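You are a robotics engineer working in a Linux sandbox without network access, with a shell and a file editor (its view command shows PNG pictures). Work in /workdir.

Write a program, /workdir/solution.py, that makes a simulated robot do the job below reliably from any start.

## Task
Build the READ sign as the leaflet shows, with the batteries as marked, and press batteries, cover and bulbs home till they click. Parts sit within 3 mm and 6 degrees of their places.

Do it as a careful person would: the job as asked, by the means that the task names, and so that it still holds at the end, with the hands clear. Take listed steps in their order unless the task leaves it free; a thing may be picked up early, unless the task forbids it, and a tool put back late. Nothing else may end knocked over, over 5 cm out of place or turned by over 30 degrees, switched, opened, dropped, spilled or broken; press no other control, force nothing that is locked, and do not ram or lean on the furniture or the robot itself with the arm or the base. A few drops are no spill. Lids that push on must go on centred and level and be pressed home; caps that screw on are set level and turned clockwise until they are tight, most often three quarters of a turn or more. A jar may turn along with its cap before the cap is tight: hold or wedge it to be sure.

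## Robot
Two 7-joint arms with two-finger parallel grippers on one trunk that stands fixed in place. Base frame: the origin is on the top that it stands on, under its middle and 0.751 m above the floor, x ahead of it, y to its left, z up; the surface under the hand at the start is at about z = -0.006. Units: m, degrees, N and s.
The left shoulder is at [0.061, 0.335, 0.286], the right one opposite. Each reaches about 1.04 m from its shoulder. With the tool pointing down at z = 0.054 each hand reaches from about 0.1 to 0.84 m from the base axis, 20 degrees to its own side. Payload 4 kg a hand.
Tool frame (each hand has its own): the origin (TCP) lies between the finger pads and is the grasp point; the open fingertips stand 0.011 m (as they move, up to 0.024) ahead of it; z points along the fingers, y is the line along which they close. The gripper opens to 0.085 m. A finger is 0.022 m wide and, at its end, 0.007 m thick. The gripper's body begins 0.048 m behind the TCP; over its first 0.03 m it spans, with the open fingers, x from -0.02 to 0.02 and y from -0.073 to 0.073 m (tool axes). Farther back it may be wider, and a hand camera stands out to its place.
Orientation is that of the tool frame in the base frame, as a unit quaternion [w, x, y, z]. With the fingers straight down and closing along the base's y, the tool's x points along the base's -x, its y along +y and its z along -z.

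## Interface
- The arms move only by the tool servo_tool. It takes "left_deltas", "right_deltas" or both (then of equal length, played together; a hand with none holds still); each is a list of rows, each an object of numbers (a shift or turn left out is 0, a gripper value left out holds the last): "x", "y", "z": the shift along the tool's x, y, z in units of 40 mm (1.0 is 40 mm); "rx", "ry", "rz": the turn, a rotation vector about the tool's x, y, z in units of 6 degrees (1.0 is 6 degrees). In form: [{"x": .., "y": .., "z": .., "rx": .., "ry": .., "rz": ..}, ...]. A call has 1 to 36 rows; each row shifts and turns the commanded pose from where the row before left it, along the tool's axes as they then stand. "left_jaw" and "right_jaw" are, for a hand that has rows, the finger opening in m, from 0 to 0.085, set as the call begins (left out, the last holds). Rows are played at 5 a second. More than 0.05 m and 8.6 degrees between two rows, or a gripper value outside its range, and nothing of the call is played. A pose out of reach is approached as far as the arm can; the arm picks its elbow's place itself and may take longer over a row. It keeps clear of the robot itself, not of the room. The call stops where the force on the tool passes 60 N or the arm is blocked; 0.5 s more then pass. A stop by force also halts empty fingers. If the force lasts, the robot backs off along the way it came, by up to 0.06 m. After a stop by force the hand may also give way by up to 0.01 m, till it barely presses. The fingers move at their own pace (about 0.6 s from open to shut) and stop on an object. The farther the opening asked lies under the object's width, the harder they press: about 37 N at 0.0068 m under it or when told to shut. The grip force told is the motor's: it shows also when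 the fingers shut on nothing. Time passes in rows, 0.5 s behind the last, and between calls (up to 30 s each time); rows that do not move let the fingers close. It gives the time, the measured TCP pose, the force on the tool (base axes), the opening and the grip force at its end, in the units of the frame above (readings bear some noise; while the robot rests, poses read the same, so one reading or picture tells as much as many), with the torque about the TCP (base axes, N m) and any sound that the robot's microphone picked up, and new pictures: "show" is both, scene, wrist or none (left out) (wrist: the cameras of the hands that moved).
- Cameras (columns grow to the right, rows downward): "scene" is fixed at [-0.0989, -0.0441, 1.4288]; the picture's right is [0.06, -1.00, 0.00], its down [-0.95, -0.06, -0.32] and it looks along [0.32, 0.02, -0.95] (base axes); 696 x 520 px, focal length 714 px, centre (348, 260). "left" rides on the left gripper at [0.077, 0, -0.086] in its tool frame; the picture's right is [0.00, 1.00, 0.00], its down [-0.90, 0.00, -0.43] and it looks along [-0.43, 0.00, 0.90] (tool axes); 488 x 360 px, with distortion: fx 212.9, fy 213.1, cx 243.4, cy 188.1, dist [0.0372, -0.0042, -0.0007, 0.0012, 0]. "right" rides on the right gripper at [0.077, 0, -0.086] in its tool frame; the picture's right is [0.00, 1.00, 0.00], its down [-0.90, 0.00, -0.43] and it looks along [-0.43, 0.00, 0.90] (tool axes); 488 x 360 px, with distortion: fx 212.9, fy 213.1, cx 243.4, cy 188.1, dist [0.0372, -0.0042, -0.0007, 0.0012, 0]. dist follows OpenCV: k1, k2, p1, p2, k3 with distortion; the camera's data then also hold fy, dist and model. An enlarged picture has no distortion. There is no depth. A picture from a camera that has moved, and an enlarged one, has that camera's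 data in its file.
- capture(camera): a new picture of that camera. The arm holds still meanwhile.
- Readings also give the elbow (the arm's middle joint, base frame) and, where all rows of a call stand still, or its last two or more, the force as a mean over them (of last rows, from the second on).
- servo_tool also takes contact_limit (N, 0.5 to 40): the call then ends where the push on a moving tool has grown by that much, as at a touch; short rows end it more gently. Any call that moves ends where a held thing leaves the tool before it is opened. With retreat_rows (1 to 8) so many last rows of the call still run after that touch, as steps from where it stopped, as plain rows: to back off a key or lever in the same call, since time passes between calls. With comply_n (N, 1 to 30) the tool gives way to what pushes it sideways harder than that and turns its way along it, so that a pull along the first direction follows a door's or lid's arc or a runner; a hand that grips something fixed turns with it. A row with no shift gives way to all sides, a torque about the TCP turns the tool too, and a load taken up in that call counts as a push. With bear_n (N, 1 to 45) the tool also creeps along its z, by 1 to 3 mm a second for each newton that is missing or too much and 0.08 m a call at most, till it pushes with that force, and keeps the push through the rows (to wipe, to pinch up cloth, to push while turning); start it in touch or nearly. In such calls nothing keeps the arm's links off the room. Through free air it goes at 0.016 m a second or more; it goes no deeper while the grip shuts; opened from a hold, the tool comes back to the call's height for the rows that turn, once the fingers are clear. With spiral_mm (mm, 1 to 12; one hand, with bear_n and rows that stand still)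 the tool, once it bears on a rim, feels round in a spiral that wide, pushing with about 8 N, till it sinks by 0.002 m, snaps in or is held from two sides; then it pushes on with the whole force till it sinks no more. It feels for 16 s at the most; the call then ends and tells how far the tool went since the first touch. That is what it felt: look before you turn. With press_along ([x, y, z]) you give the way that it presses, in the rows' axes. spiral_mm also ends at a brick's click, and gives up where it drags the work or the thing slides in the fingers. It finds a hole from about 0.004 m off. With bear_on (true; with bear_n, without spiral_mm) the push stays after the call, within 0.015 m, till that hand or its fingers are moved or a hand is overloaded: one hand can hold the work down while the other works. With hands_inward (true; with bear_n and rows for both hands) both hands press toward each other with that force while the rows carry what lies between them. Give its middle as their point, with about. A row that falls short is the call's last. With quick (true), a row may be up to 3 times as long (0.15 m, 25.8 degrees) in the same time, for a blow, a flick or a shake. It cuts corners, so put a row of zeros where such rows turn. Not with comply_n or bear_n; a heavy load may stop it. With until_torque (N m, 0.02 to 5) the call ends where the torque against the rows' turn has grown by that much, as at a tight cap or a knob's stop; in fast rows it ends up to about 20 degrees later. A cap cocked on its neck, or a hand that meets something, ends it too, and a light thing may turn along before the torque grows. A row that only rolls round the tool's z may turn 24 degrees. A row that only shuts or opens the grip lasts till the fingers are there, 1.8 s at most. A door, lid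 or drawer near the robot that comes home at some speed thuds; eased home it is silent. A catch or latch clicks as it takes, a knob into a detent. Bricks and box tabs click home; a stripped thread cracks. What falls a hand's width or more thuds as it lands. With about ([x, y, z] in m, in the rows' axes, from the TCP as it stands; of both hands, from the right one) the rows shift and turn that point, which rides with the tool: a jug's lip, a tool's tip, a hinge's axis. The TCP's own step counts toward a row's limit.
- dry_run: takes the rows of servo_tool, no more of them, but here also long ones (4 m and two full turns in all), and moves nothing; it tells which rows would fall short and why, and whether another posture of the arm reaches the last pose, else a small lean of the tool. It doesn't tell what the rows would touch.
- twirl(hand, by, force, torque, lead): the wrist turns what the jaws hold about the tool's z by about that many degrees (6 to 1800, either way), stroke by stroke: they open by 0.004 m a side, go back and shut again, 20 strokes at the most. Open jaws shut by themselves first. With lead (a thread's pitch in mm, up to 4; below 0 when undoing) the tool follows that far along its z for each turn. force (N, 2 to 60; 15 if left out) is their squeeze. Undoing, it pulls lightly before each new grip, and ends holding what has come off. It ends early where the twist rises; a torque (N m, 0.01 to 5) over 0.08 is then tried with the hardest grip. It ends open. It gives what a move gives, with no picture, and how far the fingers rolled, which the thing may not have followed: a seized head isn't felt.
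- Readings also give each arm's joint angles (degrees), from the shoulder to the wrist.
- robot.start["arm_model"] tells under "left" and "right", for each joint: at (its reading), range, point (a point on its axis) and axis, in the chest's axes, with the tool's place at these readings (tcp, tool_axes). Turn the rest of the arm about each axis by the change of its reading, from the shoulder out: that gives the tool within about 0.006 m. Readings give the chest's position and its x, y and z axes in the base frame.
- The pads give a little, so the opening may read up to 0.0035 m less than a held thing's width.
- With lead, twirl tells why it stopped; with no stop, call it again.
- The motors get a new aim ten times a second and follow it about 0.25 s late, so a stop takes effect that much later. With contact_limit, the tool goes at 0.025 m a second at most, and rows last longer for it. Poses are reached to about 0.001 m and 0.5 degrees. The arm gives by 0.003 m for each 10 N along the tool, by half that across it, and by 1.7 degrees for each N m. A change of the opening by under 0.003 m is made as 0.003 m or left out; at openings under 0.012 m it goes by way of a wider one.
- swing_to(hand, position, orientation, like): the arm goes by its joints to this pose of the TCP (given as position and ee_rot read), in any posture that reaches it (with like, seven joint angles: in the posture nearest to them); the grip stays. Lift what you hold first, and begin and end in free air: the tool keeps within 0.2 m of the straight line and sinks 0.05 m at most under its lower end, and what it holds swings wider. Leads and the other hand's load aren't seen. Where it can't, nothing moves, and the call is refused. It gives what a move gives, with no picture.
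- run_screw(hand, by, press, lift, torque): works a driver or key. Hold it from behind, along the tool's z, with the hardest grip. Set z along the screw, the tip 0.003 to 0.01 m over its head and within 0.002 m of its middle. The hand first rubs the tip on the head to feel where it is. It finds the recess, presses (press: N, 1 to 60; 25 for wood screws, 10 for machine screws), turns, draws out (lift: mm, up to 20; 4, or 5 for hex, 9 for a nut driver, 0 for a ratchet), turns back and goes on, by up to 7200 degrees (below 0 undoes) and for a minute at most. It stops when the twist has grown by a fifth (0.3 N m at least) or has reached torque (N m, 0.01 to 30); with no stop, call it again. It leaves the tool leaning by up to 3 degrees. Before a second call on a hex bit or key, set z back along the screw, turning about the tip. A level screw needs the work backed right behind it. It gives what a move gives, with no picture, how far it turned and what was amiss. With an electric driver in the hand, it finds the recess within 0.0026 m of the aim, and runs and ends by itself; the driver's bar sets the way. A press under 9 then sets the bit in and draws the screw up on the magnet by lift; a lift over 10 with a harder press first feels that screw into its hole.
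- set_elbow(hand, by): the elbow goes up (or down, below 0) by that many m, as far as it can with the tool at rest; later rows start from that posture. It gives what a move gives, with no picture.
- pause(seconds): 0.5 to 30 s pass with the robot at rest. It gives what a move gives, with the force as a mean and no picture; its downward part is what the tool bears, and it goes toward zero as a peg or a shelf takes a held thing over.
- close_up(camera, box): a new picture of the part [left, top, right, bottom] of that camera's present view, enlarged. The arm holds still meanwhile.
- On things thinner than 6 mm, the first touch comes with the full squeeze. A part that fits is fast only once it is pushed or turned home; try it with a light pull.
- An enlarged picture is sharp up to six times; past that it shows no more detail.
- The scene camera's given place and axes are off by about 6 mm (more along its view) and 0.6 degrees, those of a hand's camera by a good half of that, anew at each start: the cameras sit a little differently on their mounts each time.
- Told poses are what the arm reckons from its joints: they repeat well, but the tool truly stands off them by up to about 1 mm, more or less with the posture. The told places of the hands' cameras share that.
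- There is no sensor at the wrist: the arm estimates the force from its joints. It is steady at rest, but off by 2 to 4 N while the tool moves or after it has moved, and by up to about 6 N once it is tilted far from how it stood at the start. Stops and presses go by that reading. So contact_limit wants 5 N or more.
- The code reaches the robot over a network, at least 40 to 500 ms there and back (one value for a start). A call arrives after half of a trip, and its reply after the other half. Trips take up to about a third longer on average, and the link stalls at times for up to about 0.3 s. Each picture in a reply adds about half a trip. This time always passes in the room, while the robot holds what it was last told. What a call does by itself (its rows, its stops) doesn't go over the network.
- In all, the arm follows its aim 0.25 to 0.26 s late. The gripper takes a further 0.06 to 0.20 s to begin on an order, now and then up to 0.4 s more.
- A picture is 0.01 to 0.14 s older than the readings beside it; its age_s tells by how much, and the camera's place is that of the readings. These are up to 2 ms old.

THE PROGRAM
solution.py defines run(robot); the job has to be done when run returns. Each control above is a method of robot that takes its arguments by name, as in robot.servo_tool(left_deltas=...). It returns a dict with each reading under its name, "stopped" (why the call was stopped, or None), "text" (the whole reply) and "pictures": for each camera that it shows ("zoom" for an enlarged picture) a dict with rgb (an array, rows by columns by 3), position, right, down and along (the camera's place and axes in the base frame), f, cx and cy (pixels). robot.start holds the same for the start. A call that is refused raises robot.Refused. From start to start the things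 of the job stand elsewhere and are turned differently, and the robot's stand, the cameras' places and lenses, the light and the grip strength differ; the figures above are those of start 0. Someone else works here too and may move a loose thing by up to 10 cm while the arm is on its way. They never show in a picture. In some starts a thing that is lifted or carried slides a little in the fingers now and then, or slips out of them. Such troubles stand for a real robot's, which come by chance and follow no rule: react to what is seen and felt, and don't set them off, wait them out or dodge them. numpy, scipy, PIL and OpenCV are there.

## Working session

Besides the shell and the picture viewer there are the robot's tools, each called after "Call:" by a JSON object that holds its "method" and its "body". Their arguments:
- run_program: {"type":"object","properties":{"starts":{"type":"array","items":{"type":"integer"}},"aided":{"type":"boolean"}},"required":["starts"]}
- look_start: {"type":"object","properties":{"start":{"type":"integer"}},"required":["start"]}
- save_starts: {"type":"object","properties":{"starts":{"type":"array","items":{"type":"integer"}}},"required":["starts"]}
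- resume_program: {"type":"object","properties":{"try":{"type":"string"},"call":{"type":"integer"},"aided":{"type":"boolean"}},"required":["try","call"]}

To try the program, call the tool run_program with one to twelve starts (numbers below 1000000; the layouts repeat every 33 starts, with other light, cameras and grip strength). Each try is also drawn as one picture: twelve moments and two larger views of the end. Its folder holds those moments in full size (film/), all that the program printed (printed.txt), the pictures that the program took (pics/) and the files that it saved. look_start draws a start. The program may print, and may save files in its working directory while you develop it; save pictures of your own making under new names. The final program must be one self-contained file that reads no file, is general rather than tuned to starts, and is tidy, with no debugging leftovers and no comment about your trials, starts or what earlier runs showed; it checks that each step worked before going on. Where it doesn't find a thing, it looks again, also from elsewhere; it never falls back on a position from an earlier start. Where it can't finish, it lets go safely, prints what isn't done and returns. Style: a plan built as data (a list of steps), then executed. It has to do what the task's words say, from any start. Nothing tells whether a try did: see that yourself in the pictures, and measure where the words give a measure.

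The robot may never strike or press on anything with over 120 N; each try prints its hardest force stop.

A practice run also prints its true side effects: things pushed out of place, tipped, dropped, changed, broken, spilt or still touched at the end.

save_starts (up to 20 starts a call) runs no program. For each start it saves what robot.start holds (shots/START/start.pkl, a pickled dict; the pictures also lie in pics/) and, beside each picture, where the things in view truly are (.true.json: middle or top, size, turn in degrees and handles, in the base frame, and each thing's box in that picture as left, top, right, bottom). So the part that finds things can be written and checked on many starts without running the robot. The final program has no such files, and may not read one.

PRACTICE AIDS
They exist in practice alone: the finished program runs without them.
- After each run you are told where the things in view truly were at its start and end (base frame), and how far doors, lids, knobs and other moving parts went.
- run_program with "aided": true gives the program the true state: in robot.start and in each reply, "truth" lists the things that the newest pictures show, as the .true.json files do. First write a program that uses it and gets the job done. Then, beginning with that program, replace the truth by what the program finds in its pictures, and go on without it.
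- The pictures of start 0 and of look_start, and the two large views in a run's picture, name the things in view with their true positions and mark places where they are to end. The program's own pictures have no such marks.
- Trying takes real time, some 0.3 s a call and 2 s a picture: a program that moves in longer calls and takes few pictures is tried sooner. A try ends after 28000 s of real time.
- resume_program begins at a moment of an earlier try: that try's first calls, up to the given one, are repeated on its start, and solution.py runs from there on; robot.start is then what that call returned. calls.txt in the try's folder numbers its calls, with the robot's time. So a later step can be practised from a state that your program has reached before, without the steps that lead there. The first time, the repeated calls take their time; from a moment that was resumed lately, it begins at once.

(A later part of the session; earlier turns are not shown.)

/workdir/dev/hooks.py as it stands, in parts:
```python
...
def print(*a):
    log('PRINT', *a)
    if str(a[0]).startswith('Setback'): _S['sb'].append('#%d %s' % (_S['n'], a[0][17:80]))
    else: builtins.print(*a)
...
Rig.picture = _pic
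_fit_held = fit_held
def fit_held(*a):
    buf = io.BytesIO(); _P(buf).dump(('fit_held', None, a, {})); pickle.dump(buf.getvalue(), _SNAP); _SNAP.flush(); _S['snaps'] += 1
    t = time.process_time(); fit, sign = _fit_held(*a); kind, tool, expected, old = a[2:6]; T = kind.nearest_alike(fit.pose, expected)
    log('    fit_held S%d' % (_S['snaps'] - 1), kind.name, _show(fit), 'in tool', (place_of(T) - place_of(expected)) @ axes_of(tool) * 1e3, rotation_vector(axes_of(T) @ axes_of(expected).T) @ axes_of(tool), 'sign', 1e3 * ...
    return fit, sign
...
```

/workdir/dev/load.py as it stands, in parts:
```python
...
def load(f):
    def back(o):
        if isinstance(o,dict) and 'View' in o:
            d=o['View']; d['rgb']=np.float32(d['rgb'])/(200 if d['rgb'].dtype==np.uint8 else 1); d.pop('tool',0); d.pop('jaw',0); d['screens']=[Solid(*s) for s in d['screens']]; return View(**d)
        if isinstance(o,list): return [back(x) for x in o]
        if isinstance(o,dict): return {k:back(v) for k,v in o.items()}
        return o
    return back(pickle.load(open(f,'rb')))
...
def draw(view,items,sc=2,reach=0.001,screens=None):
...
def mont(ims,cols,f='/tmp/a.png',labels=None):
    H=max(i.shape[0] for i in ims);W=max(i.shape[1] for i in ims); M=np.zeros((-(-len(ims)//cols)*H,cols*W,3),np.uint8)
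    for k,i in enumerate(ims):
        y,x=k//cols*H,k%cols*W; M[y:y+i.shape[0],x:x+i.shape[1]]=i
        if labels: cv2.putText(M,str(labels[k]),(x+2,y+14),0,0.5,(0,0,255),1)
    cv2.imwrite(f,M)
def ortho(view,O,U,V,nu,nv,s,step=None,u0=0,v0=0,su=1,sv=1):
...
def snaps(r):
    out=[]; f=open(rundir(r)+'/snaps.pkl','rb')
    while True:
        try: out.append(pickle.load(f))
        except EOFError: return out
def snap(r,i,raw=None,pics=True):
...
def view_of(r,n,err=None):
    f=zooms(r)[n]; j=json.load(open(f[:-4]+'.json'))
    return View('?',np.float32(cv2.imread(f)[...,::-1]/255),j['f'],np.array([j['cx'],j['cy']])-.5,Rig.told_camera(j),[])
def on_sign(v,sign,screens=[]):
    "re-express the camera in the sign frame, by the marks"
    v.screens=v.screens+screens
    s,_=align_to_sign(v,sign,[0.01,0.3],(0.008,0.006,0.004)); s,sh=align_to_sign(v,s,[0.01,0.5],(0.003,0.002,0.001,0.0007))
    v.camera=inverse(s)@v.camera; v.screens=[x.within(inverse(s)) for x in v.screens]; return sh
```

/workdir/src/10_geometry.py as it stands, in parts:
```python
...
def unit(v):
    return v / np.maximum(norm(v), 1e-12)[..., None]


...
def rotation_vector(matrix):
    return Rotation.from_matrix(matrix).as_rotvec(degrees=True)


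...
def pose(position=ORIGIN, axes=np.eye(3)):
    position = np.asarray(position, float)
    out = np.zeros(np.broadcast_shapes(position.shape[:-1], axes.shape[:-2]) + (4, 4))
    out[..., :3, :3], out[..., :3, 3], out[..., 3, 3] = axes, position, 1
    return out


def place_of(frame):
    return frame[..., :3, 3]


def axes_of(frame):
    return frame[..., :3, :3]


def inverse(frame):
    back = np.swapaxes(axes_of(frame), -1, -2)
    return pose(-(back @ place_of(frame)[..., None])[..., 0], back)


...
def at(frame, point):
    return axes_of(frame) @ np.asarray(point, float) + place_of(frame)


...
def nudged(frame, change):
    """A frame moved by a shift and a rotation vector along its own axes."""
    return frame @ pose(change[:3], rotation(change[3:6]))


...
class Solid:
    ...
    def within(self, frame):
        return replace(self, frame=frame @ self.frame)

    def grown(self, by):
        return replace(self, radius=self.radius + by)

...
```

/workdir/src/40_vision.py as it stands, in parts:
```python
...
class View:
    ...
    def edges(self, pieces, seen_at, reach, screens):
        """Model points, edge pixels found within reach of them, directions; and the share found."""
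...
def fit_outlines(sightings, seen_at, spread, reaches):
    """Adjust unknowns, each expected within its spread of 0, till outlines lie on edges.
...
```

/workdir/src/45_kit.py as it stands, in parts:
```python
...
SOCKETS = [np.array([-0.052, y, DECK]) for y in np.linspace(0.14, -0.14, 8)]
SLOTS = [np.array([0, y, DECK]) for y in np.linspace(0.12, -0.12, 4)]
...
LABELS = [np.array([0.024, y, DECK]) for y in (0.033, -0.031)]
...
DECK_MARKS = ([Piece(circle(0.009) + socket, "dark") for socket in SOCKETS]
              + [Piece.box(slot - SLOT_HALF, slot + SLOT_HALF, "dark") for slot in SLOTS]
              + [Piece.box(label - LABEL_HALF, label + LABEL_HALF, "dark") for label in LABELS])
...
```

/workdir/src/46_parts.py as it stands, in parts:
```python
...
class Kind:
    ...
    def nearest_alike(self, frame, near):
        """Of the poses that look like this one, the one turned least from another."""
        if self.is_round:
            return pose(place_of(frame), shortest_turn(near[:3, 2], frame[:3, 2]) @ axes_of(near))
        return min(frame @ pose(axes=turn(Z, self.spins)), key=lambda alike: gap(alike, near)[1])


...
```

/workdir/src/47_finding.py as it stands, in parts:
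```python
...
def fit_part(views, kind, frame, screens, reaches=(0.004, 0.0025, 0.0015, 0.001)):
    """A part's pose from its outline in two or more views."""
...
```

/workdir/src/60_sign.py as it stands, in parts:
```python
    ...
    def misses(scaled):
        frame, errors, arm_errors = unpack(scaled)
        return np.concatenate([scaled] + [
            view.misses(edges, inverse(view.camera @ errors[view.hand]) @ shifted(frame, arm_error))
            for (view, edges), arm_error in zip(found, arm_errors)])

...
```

View /tmp/a.png

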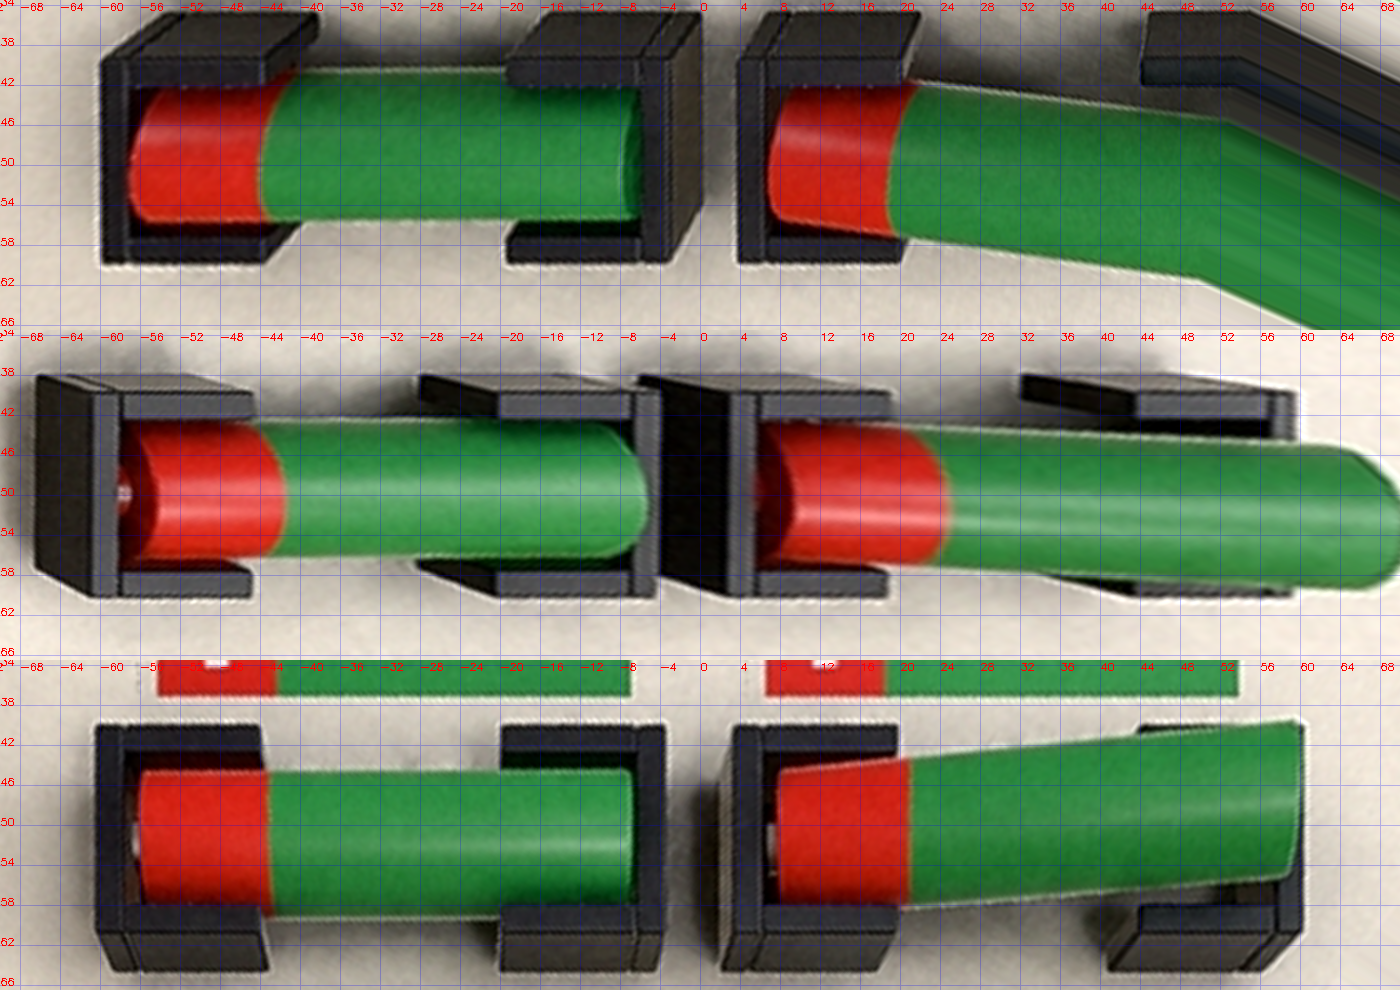

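```bash
cd /workdir; dev/lg 3 | grep "fit_held\|lower ->\|heard\|PRINT\|^ move\|check_seated ->\|spiral" | cut -c1-170; cat > /tmp/t5.py <<'E'
exec(open('dev/load.py').read())
def free_fit(close,wide,kind,tool,expected,sign,screens):
    own=[s.within(expected).grown(0.002) for s in kind.solids]; V=[]; ch=[]
    for c,w in zip(close,wide):
        x,h,wa=fit_outlines([(v,DECK_MARKS,screens+own+v.screens) for v in (c,w)],lambda x:[inverse(v.camera)@nudged(sign,x) for v in (c,w)],np.array([.003]*3+[.1,.1,.5]),(0.003,0.0015,0.0008))
        s=nudged(sign,x); V.append(replace(c,camera=inverse(s)@c.camera,screens=[q.within(inverse(s)) for q in c.screens+screens])); ch.append(np.r_[(at(s,place_of(inverse(sign)@expected))-place_of(expected))*1e3,x[3:]*10])
    f=fit_part(V,kind,inverse(sign)@expected,[],(0.004,0.0025,0.0015,0.001,0.0007)); return f,ch
CAMERA_SPREAD=[1e-6]*3
for r in (28,7,3):
  for i,raw in enumerate(snaps(r)):
    if b'fit_held' in raw[:40]:
        _,_,a=snap(r,i,raw); fit,sign=fit_held(*a); f,ch=free_fit(*a); old=inverse(sign)@fit.pose; ex=inverse(a[5])@a[4]
        print(r,i,a[2].name,a[0][0].hand,'new-old',1e3*(place_of(f.pose)-place_of(old)),'new-exp',1e3*(place_of(f.pose)-place_of(ex)),'rot',rotation_vector(axes_of(a[2].nearest_alike(f.pose,old))@axes_of(old).T).round(1),'cams',ch[0].round(1),ch[1].round(1))
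E
python3 /tmp/t5.py
```

```text
 move S5 <battery [362.2 87.5 6.3] z[ 89 -84]> . . -> None 2s
 move S6 <battery [362.2 87.5 6.3] z[ 89 -84]> . . -> <left lean 0/0 w50+12 tip[ 3.5 -0. 0. ] c9.7> 1s
 move S7 <battery [395.8 -47.4 6.3] z[ 89 -179]> . . -> <right lean 0/0 w14+12 tip[ 3.5 0. -0. ] c6.4> 0s
 lower -> 0.0000 0s
 move S12 <battery [425.8 80.9 6.3] z[ 90 -124]> . . -> None 3s
 move S13 <battery [425.8 80.9 6.3] z[ 90 -124]> . . -> <right lean 0/0 w50+12 tip[ 3.5 -0. -0. ] c10.3> 1s
 move S14 <battery [ 396.4 -107.4 6.3] z[ 89 -179]> . . -> <right lean 0/0 w14+12 tip[ 3.5 0. -0. ] c6.3> 0s
 lower -> -0.0006 0s
 move S19 <battery [395.9 -47.5 6.3] z[ 89 -179]> . . -> <right lean 0/0 w14+12 tip[ 3.5 0. -0. ] c6.4> 0s
 fit_held S22 battery <fit [ 60 54 268 292]/[ 62 63 268 298]> in tool [-0.7 -0.5 0.4] [0. 0.6 0.7] sign [0.2 0.5] 0.03 1s
 lower -> 0.0034 0s
 #154 servo r t351 [315.6 3.3 55.4] F[-1.6, -2.4, 11.5] w13.7 {'bear_n': 12} {'heard': 'snap'}
 check_seated -> <fit [31 26 38]/[32 31 45]> 0s
 move S27 <battery [ 396.6 -107.6 6.3] z[ 89 -179]> . . -> <right lean 0/0 w14+12 tip[ 3.5 0. -0. ] c6.3> 0s
 fit_held S30 battery <fit [ 57 49 192 254]/[ 58 52 199 254]> in tool [-0.5 -0.2 0.2] [ 0. -0.5 0.1] sign [0.1 0. ] -0.01 0s
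 lower -> 0.0045 0s
 #198 servo r t475 [316.2 -60.2 55.6] F[-1.9, -2.8, 10.8] w13.7 {'bear_n': 12} {'heard': 'snap'}
 check_seated -> <fit [29 21 39]/[34 29 43]> 0s
 move S35 <cover [ 416.9 -229.6 9.5] z[ 0 -27]> . . -> <right lean 9/9 w29+12 tip[ 0. 21.1 -4.9] c4.2> 0s
 fit_held S38 cover <fit [ 74 48 140 243]/[ 89 75 145 243]> in tool [ 0.9 0. -0. ] [-0. -0.1 -0.1] sign [ 0.4 -0.3] -0.02 0s
 lower -> 0.0014 0s
 #240 servo r t572 [316.3 -53. 56.3] F[-4.9, -3.6, 23.7] w28.5 {'bear_n': 22} {'heard': 'snap'}
 check_seated -> <fit [79 85 58]/[80 89 83]> 0s
 move S43 <letter R [ 249.3 -374. 46.7] z[ 89 -179]> . . -> <right lean 19/19 w18+12 tip[ 6.2 26. -0. ] c2.3> 0s
 fit_held S46 letter R <fit [ 93 133 47 221]/[ 94 204 47 253]> in tool [-0.2 0.1 -0.2] [-0.3 0.1 -0.1] sign [ 0.2 -1.8] 0.05 1s
 lower -> 0.0027 0s
 check_seated -> <fit [45 57 54]/[48 67 57]> 0s
 move S51 <letter E [ 354.8 -373.3 47.4] z[ 89 -179]> . . -> <right lean 0/0 w18+12 tip[-1. 19. -0.] c0.8> 0s
 fit_held S54 letter E <fit [ 70 122 125 308]/[ 83 197 125 338]> in tool [-0.1 -0.1 1.9] [ 0. 0.1 -0.1] sign [ 0.2 -1. ] -0.02 1s
 lower -> 0.0010 0s
 check_seated -> <fit [67 69 62]/[70 72 65]> 0s
 move S59 <letter A [ 353.4 -272.5 46.4] z[ 89 -179]> . . -> <right lean 0/0 w18+12 tip[-1. 19. -0.] c0.7> 0s
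 fit_held S62 letter A <fit [ 66 100 156 153]/[ 82 107 176 154]> in tool [ 0.2 0. -0.1] [ 0.1 -0.1 0. ] sign [ 0.2 -0.2] -0.02 1s
 lower -> 0.0024 0s
 check_seated -> <fit [32 34 14]/[43 42 47]> 0s
 move S67 <letter D [ 248.6 -273.5 46.5] z[ 90 -179]> . . -> <right lean 19/20 w18+12 tip[-4. 23.7 0. ] c1.9> 0s
PRINT Setback with the letter D: the left camera finds no place to look from
 lower -> -0.0001 0s
 move S74 <letter D [ 111.3 -150.5 39.3] z[ 89 -179]> . . -> <right lean 9/9 w18+12 tip[-6.7 23. 0. ] c1.4> 0s
PRINT Setback with the letter D: no clear way for the right arm
 lower -> 0.0002 0s
 move S81 <letter D [ 97.3 -148.6 39.6] z[ 89 -179]> . . -> <left lean 0/0 w18+12 tip[-1. 19. 0.] c1.4> 0s
 fit_held S84 letter D <fit [ 88 92 66 152]/[ 90 158 66 154]> in tool [ 0. -0.3 -0. ] [0.3 0.7 0.4] sign [-0.1 0.3] -0.02 1s
 lower -> 0.0025 0s
 check_seated -> <fit [40 47 55]/[45 64 63]> 0s
 move S90 <pink bulb [420.9 251.5 11.6] z[74 95]> . . -> <left lean 50/24 w24+12 tip[-1.1 0. -6. ] c6.9> 0s
 fit_held S93 pink bulb <fit [ 66 45 111 24]/[ 85 57 111 24]> in tool [-0.3 -0.3 0.7] [ 0.1 1.4 -0. ] sign [-0.2 -0.2] -0.16 0s
 lower -> 0.0012 0s
 #514 servo l t1201 [203.5 101.3 57.5] F[-2.6, 1.4, 30.4] w22.9 {'bear_n': 32} {'heard': 'snap'}
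 check_seated -> <fit [34 34 38]/[36 35 38]> 0s
 move S98 <pink bulb [362.7 319.3 11.8] z[ 74 -116]> . . -> <left lean 39/34 w24+12 tip[ 2.8 0. -4.1] c6.6> 0s
 fit_held S101 pink bulb <fit [ 42 27 15 108]/[ 64 36 15 109]> in tool [-0. 0.1 2.2] [5.9 2.7 4. ] sign [0.3 0.5] 0.09 1s
 fit_held S103 pink bulb <fit [ 41 29 57 105]/[ 62 50 57 106]> in tool [-0.4 -0. 0.2] [3.3 1.9 2.3] sign [-0.3 0.1] -0.03 1s
 fit_held S105 pink bulb <fit [ 41 31 21 108]/[ 63 55 21 108]> in tool [ 0.7 -0.1 0.1] [-0. 0.5 0.1] sign [0.1 0.1] -0.04 1s
 lower -> 0.0092 0s
 fit_held S108 pink bulb <fit [42 31 22 97]/[ 64 53 22 100]> in tool [ 0.2 0.4 -0.6] [-2.6 -2.2 -1.9] sign [ 0.2 -0.3] 0.08 1s
 lower -> 0.0103 0s
 #576 servo l t1327 [203.2 62.8 69. ] F[-4.6, 1.2, 6.7] w22.9 {'bear_n': 8, 'spiral_mm': 2} {'the left tool went since the first touch': [0.0004, -0.0005, -0.0004]}
 fit_held S111 pink bulb <fit [ 39 26 21 136]/[ 62 39 21 141]> in tool [ 0.3 0.1 -0.7] [-1.6 -3.8 -1.6] sign [ 0.2 -0. ] -0.03 1s
 fit_held S113 pink bulb <fit [ 41 24 16 152]/[ 64 35 16 159]> in tool [-0.2 0.4 -0.1] [ 0.1 -0.4 -0. ] sign [ 0. -0.2] -0.05 1s
 fit_held S115 pink bulb <fit [ 39 24 15 150]/[ 63 34 16 158]> in tool [-0.5 -0. 0.3] [0.2 0.4 0.2] sign [-0.1 -0.1] 0.01 1s
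 fit_held S117 pink bulb <fit [ 39 22 15 126]/[ 63 36 15 133]> in tool [ 0.2 -0.2 -0.1] [-0.1 -0.4 -0.1] sign [0.1 0.2] 0.04 1s
 lower -> 0.0103 0s
 #602 servo l t1360 [202.9 64.8 58.4] F[-0.8, 0.2, 3.7] w22.9 {'bear_n': 8, 'spiral_mm': 2} STOP stopped in row 2 (left hand): it sank and bears again, or is held from tw
 #613 servo l t1393 [213.6 68.7 76.7] F[-1.1, 2.1, 19.8] w0.0 {'bear_n': 20} {'heard': 'snap'}
 check_seated -> <fit [40 34 28]/[43 36 35]> 0s
 move S123 <yellow bulb [360.4 219.6 11.5] z[74 14]> . . -> <left lean 19/54 w24+12 tip[ 4.1 -0. -2.9] c8.7> 0s
 fit_held S126 yellow bulb <fit [ 70 68 81 114]/[ 89 77 92 116]> in tool [-0.1 0.3 0.9] [ 0.4 -0.3 -0.6] sign [0.4 0.1] 0.08 1s
 lower -> 0.0008 0s
 #653 servo l t1479 [201.5 18. 52.2] F[-3.1, 1.3, 31.7] w22.9 {'bear_n': 32} {'heard': 'snap'}
 check_seated -> <fit [37 32 36]/[43 36 38]> 0s
 move S132 <yellow bulb [174.2 317.4 11.5] z[ 74 125]> . . -> None 3s
 move S133 <yellow bulb [174.2 317.4 11.5] z[ 74 125]> . . -> <right lean 9/9 w24+12 tip[ 7.5 0. -0.7] c5.9> 1s
 move S134 <yellow bulb [123.2 189.6 4.4] z[ 75 120]> . . -> None 4s
 move S135 <yellow bulb [174.2 317.4 11.5] z[ 74 125]> . . -> <right lean 9/9 w24+12 tip[ 7.5 0. -0.7] c6.0> 1s
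 move S136 <yellow bulb [123.2 189.6 4.4] z[75 60]> . . -> <right lean 30/46 w24+12 tip[ 4.9 -0. 0. ] c13.3> 1s
 move S137 <yellow bulb [174.2 317.4 11.5] z[ 74 125]> . . -> <right lean 9/9 w24+12 tip[ 7.5 0. -0.7] c6.1> 1s
 move S138 <yellow bulb [108.4 169.5 4.4] z[ 75 -179]> . . -> <left lean 50/25 w24+12 tip[-1.1 -0. -6. ] c7.0> 0s
 lower -> 0.0001 0s
 move S143 <yellow bulb [110. 169.8 4.9] z[ 73 -179]> . . -> <left lean 50/23 w24+12 tip[-1.2 -0. -6. ] c6.9> 0s
PRINT Setback with the yellow bulb: no clear way for the left arm
PRINT Setback with the yellow bulb: no clear way for the left arm
PRINT Setback with the yellow bulb: no clear way for the left arm
PRINT Setback with the yellow bulb: no clear way for the left arm
PRINT Setback with the yellow bulb: no clear way for the left arm
PRINT Setback with the yellow bulb: no clear way for the left arm
PRINT Setback with the yellow bulb: no clear way for the left arm
PRINT Setback with the yellow bulb: no clear way for the left arm
PRINT Setback with the yellow bulb: no clear way for the left arm
PRINT Setback with the yellow bulb: no clear way for the left arm
PRINT Setback with the yellow bulb: no clear way for the left arm
PRINT Setback with the yellow bulb: no clear way for the left arm
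PRINT Setback with the yellow bulb: no clear way for the left arm
28 15 battery right new-old [ 0.13  0.17 -0.11] new-exp [ 0.3  -0.42  0.07] rot [-0.  0. -0.] cams [-0.2  0.1 -0.4  1.2 -0.6  0.4] [ 0.2 -0.1 -0.4  0.1 -2.7  0.2]
28 27 battery right new-old [ 0.18 -0.35  0.09] new-exp [ 0.9  -0.05 -1.17] rot [0.2 0.  0.2] cams [-0.4  0.3 -0.4 -1.1 -0.9  0.3] [-0.8 -0.4  0.6  0.9 -1.   0.5]
7 15 battery right new-old [ 0.03  0.18 -0.36] new-exp [ 0.24 -0.71 -0.68] rot [ 0.  -0.   0.1] cams [-0.3 -0.1  0.1  1.1 -1.3  0.4] [-0.6  1.2  0.4  1.  -3.6 -0.7]
7 33 battery left new-old [ 0.08 -0.17 -0.21] new-exp [ 0.78 -0.24 -0.83] rot [0.1 0.  0.2] cams [-0.8  0.2  0.1 -1.  -1.  -0.4] [-1.1  0.5 -0.2  0.1 -3.8 -0.9]
3 22 battery right new-old [ 0.    0.11 -0.12] new-exp [ 0.31  0.31 -0.5 ] rot [-0.  0.  0.] cams [ 0.2  0.3  0.2  1.6 -0.6 -0.2] [-0.3  0.2 -0.2  0.7 -3.4  0.8]
3 30 battery right new-old [ 0.05  0.21 -0.21] new-exp [ 0.15  0.68 -0.39] rot [ 0.1 -0.   0. ] cams [ 0.1 -0.  -0.1  0.9  0.4  0. ] [-0.3  0.2  0.5  0.7 -2.3 -0.9]
3 38 cover right new-old [ 0.11  0.11 -0.06] new-exp [-0.31 -0.4  -0.16] rot [-0.2 -0.   0. ] cams [ 0.4 -0.4 -0.1  2.3 -0.6 -0.7] [-0.  -0.4 -0.4 -1.9 -0.5  0.1]
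3 46 letter R right new-old [ 0.98 -0.1  -0.56] new-exp [ 0.98  1.41 -0.46] rot [ 0.2 -1.4 -0.1] cams [ 0.2 -1.6  0.4 -0.   0.1  2. ] [ 0.4 -1.9 -0.3  0.5  0.6  1.2]
3 54 letter E right new-old [-0.08 -0.01  0.03] new-exp [-0.39  0.85 -1.82] rot [-0.2 -0.1 -0. ] cams [ 0.1 -1.   0.1  0.7  0.9 -0. ] [ 0.3 -0.8  0.1  0.3  0.5  0.3]
3 62 letter A right new-old [0.02 0.05 0.04] new-exp [-0.13  0.06  0.13] rot [ 0.1 -0.  -0.1] cams [ 0.1 -0.3  0.3  0.4  0.4 -0.7] [-0.3 -0.4 -0.2  0.4 -1.9  0.4]
3 84 letter D left new-old [0.07 0.01 0.06] new-exp [ 0.49 -0.32  0.08] rot [-0.  -0.1 -0.3] cams [ 0.1  0.2 -0.1  0.2  0.1 -1. ] [-0.2  0.1 -0.   0.5 -0.9  0. ]
3 93 pink bulb left new-old [0.22 0.17 0.06] new-exp [ 0.68  0.46 -0.46] rot [-0.1  0.4 -0. ] cams [ 0.1 -0.1 -0.  -0.6 -0.5 -1. ] [-0.2  0.   0.4  0.1 -0.  -0.3]
3 101 pink bulb left new-old [-0.09  0.11 -0.15] new-exp [ 0.7   0.45 -1.98] rot [ 0.2 -0.2 -0. ] cams [ 0.3  0.3 -0.2 -0.   0.   1.6] [0.2 0.2 0.4 0.5 0.8 1. ]
3 103 pink bulb left new-old [-0.08  0.01  0.09] new-exp [ 0.05 -0.39 -0.29] rot [-0.5 -0.5 -0. ] cams [-0.3  0.2 -0.2  0.   0.1 -0.6] [ 0.1 -0.3  0.3  0.2  0.8  0.4]
3 105 pink bulb left new-old [ 0.11 -0.63 -1.83] new-exp [ 0.28 -0.17 -1.59] rot [9.9 2.2 0.1] cams [ 0.2  0.2 -0.   0.  -0.  -0.8] [ 0.4 -0.3  0.2 -0.1  0.7  0.2]
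3 108 pink bulb left new-old [ 0.   -0.22 -0.01] new-exp [ 0.01 -0.11  0.68] rot [0.9 0.  0. ] cams [ 0.  -0.1  0.2 -0.  -0.1 -0.5] [ 0.1 -0.7  0.4  0.1  0.8  0.9]
3 111 pink bulb left new-old [ 0.05 -0.12  0.27] new-exp [-0.3  -0.22  1.02] rot [-0.9 -0.1  0. ] cams [ 0.1  0.3  0.1  0.  -0.  -1.1] [-0.2 -1.2  0.4 -1.5 -0.5 -0.2]
3 113 pink bulb left new-old [ 0.14 -0.09  0.25] new-exp [ 0.18 -0.41  0.28] rot [-0.6  0.   0. ] cams [-0.1  0.1  0.1  0.1 -0.1 -0.7] [-0.4 -1.2  0.5 -1.6 -0.7 -0.4]
3 115 pink bulb left new-old [ 0.16 -0.09  0.17] new-exp [ 0.15 -0.21 -0.37] rot [0.1 0.3 0. ] cams [-0.2  0.  -0.6  0.   0.  -0.1] [-0.5 -1.2  0.5 -1.4 -0.5  0.1]
3 117 pink bulb left new-old [ 0.27 -0.19 -0.03] new-exp [ 0.1  -0.14  0.18] rot [ 0.4  0.9 -0. ] cams [-0.3  0.5  0.3 -0.  -0.1  0.3] [-0.3 -1.2  0.6 -1.2 -0.6 -0.1]
3 126 yellow bulb left new-old [-0.24 -0.11 -0.11] new-exp [-0.19  0.65 -0.53] rot [ 0.1 -0.1  0. ] cams [ 0.3 -0.3  0.2  0.4  0.9 -0.8] [-0.  -0.3 -0.4 -1.4 -0.1  0.7]
```

```bash
cd /workdir; cat > /tmp/t6.py <<'E'
exec(open('dev/load.py').read())
touch={(28,15):[331.2,-121.5],(28,27):[328.7,-190.0],(7,15):[302.8,-2.5],(7,33):[298.1,-66.1]}
for (r,i),t in touch.items():
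    _,_,a=snap(r,i); fit,sign=fit_held(*a); p=place_of(fit.pose)+np.r_[np.array(t)/1e3-a[3][:2,3],0]; print(r,i,1e3*at(inverse(sign),p))
ims=[]
for i in (46,54,62,84):
    _,_,a=snap(3,i); fit,sign=fit_held(*a); ims+=[draw(v,[(a[2].pieces,fit.pose)],1.5,0)[:,150:-150] for v in a[0][1:]]
for i in (101,108):
    _,_,a=snap(3,i); fit,sign=fit_held(*a); ims+=[draw(v,[(a[2].pieces,fit.pose)],1.5,0)[:,150:-150] for v in a[0]]
mont(ims,4)
E
python3 /tmp/t6.py; dev/lg 3 | grep -B4 "#154\|#198" | grep servo
```

```text
28 15 [50.77 32.63 53.98]
28 27 [ 50.18 -31.73  52.63]
7 15 [50.52 31.87 53.87]
7 33 [ 50.09 -31.93  53.57]
 #152 servo r t348 [315.4 3.3 59.2] F[-0.3, 0.5, -2.2] w13.7 TOUCH
 #153 servo r t349 [315.4 3.3 59.2] F[-0.5, 0.3, -2.3] w13.7 
 #154 servo r t351 [315.6 3.3 55.4] F[-1.6, -2.4, 11.5] w13.7 {'bear_n': 12} {'heard': 'snap'}
 #196 servo r t472 [316.3 -60.1 60.4] F[0.2, 0.5, -0.6] w13.7 TOUCH
 #197 servo r t473 [316.3 -60.1 60.4] F[0.3, 0.5, -1.5] w13.7 
 #198 servo r t475 [316.2 -60.2 55.6] F[-1.9, -2.8, 10.8] w13.7 {'bear_n': 12} {'heard': 'snap'}
```

View /tmp/a.png

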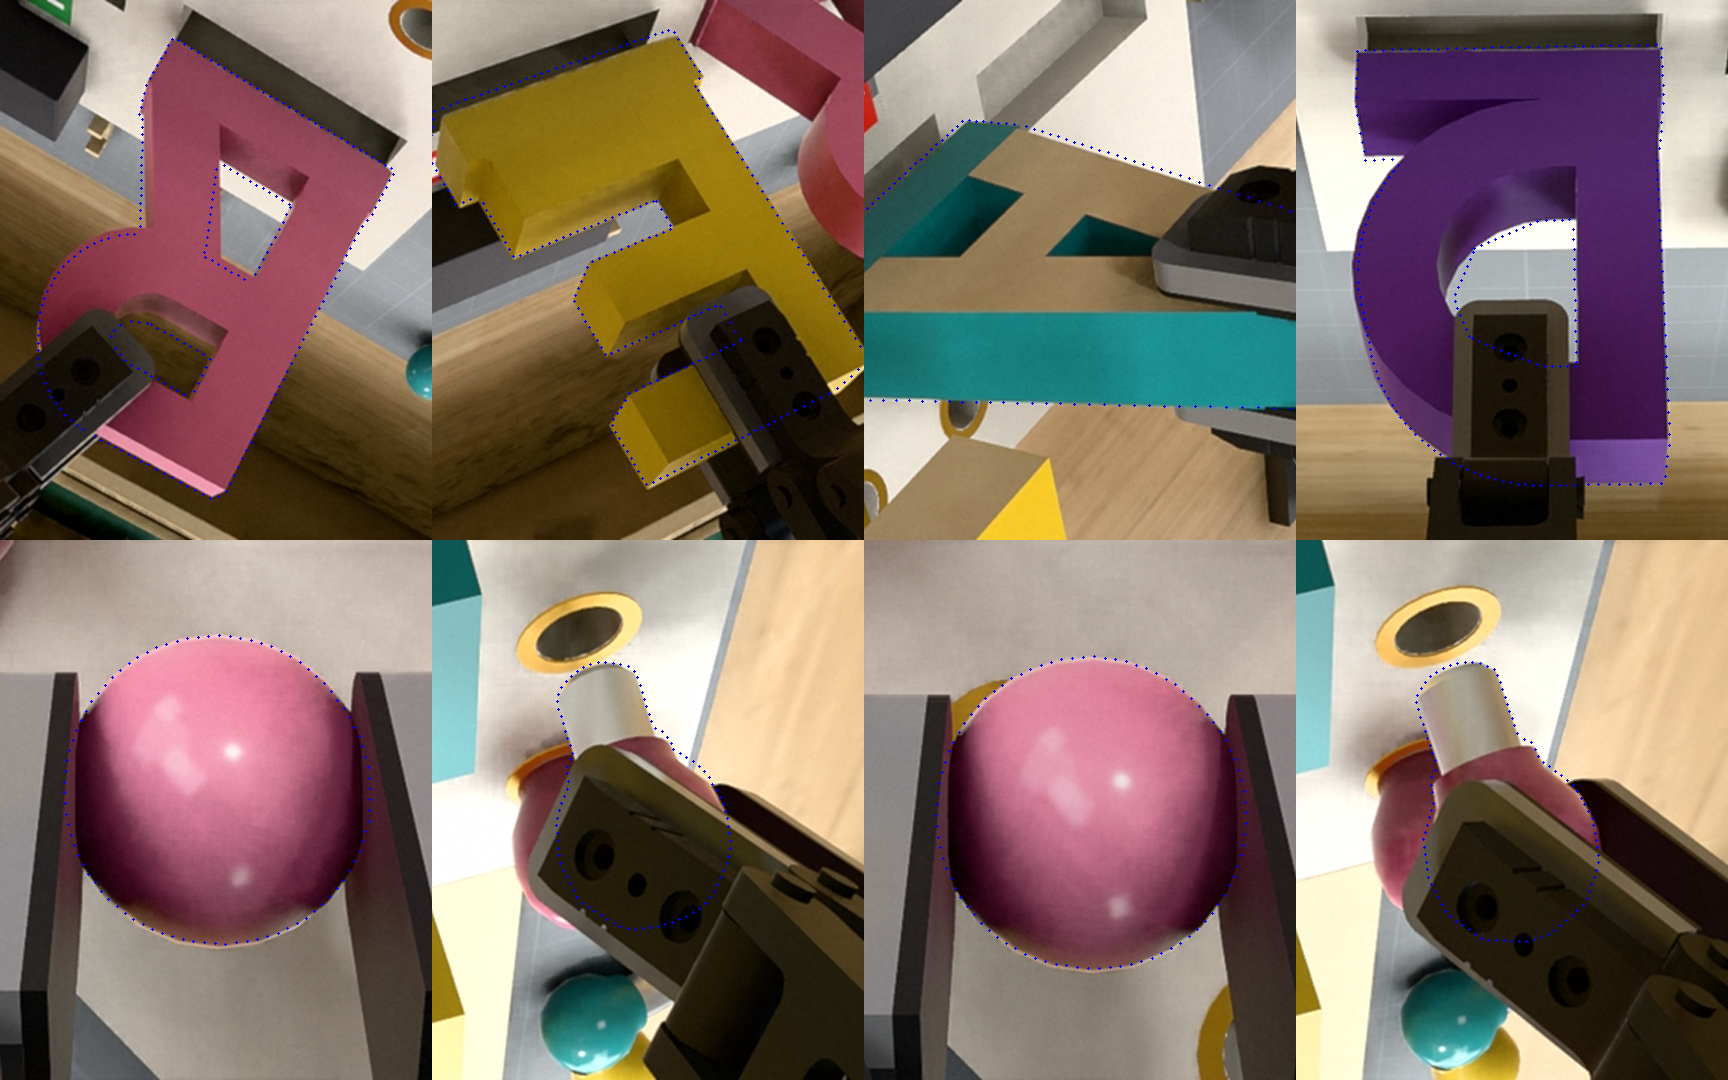

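```bash
cd /workdir; cat > /tmp/t7.py <<'E'
exec(open('dev/load.py').read())
# bundle of deck marks over calibration views
obs=[]
for r in (28,7,3):
    b=snap(r,0,pics=False)[1]
    for n in range(1,11):
        v=view_of(r,n); sh=on_sign(v,b.sign)
        if sh<0.9: continue
        E=[v.edges([m],inverse(v.camera),0.001,[])[0] for m in DECK_MARKS]
        obs.append((v,np.vstack(E),np.concatenate([[i]*len(e) for i,e in enumerate(E)]).astype(int)))
print(len(obs))
C=np.array(SOCKETS+SLOTS+LABELS)
names='ring_r ring_x ring_z slot_hx slot_hy slot_y lab_x lab_y0 lab_y1 lab_hx lab_hy lab_z'.split()
def res(x):
    th=x[:12]/1e3; out=[]
    for k,(v,e,i) in enumerate(obs):
        p=e[:,:3].copy(); d=p-C[i]; s=i<8; t=(i>=8)&(i<12); l=i>=12
        p[s]+=unit(d[s])*th[0]+[th[1],0,th[2]]; p[t]+=d[t]*[th[3]/.0095,th[4]/.0325,0]+[0,th[5],0]
        p[l]+=d[l]*[th[9]/.0073,th[10]/.0248,0]+[th[6],0,th[11]]; p[i==12,1]+=th[7]; p[i==13,1]+=th[8]
        out.append(v.misses(np.c_[p,e[:,3:]],inverse(v.camera)@nudged(pose(),x[12+6*k:18+6*k]*[1e-3,1e-3,1e-3,1,1,1])))
    return np.concatenate(out)
x0=np.zeros(12+6*len(obs)); s=least_squares(res,x0,loss='soft_l1',f_scale=0.3,max_nfev=12)
print(dict(zip(names,s.x[:12].round(2).tolist())),np.median(abs(res(x0))),np.median(abs(s.fun)))
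ims=[]
for i in (46,54,62,84):
    _,_,a=snap(3,i); fit,sign=fit_held(*a); T=fit.pose; v=a[0][1]; side=np.sign(at(inverse(T),place_of(v.camera))[2])
    ims.append(ortho(v,at(T,[0,0.003,0.009*side]),T[:3,0],-T[:3,1],480,700,0.00015,0.005,0,0.05,1,-1))
mont(ims,4)
E
python3 /tmp/t7.py
```

```text
30
{'ring_r': 0.12, 'ring_x': -0.07, 'ring_z': 0.14, 'slot_hx': -0.15, 'slot_hy': -0.06, 'slot_y': 0.01, 'lab_x': 0.03, 'lab_y0': -0.01, 'lab_y1': 0.02, 'lab_hx': 0.03, 'lab_hy': 0.01, 'lab_z': 0.48} 0.1374043673276893 0.07816453670139675
```

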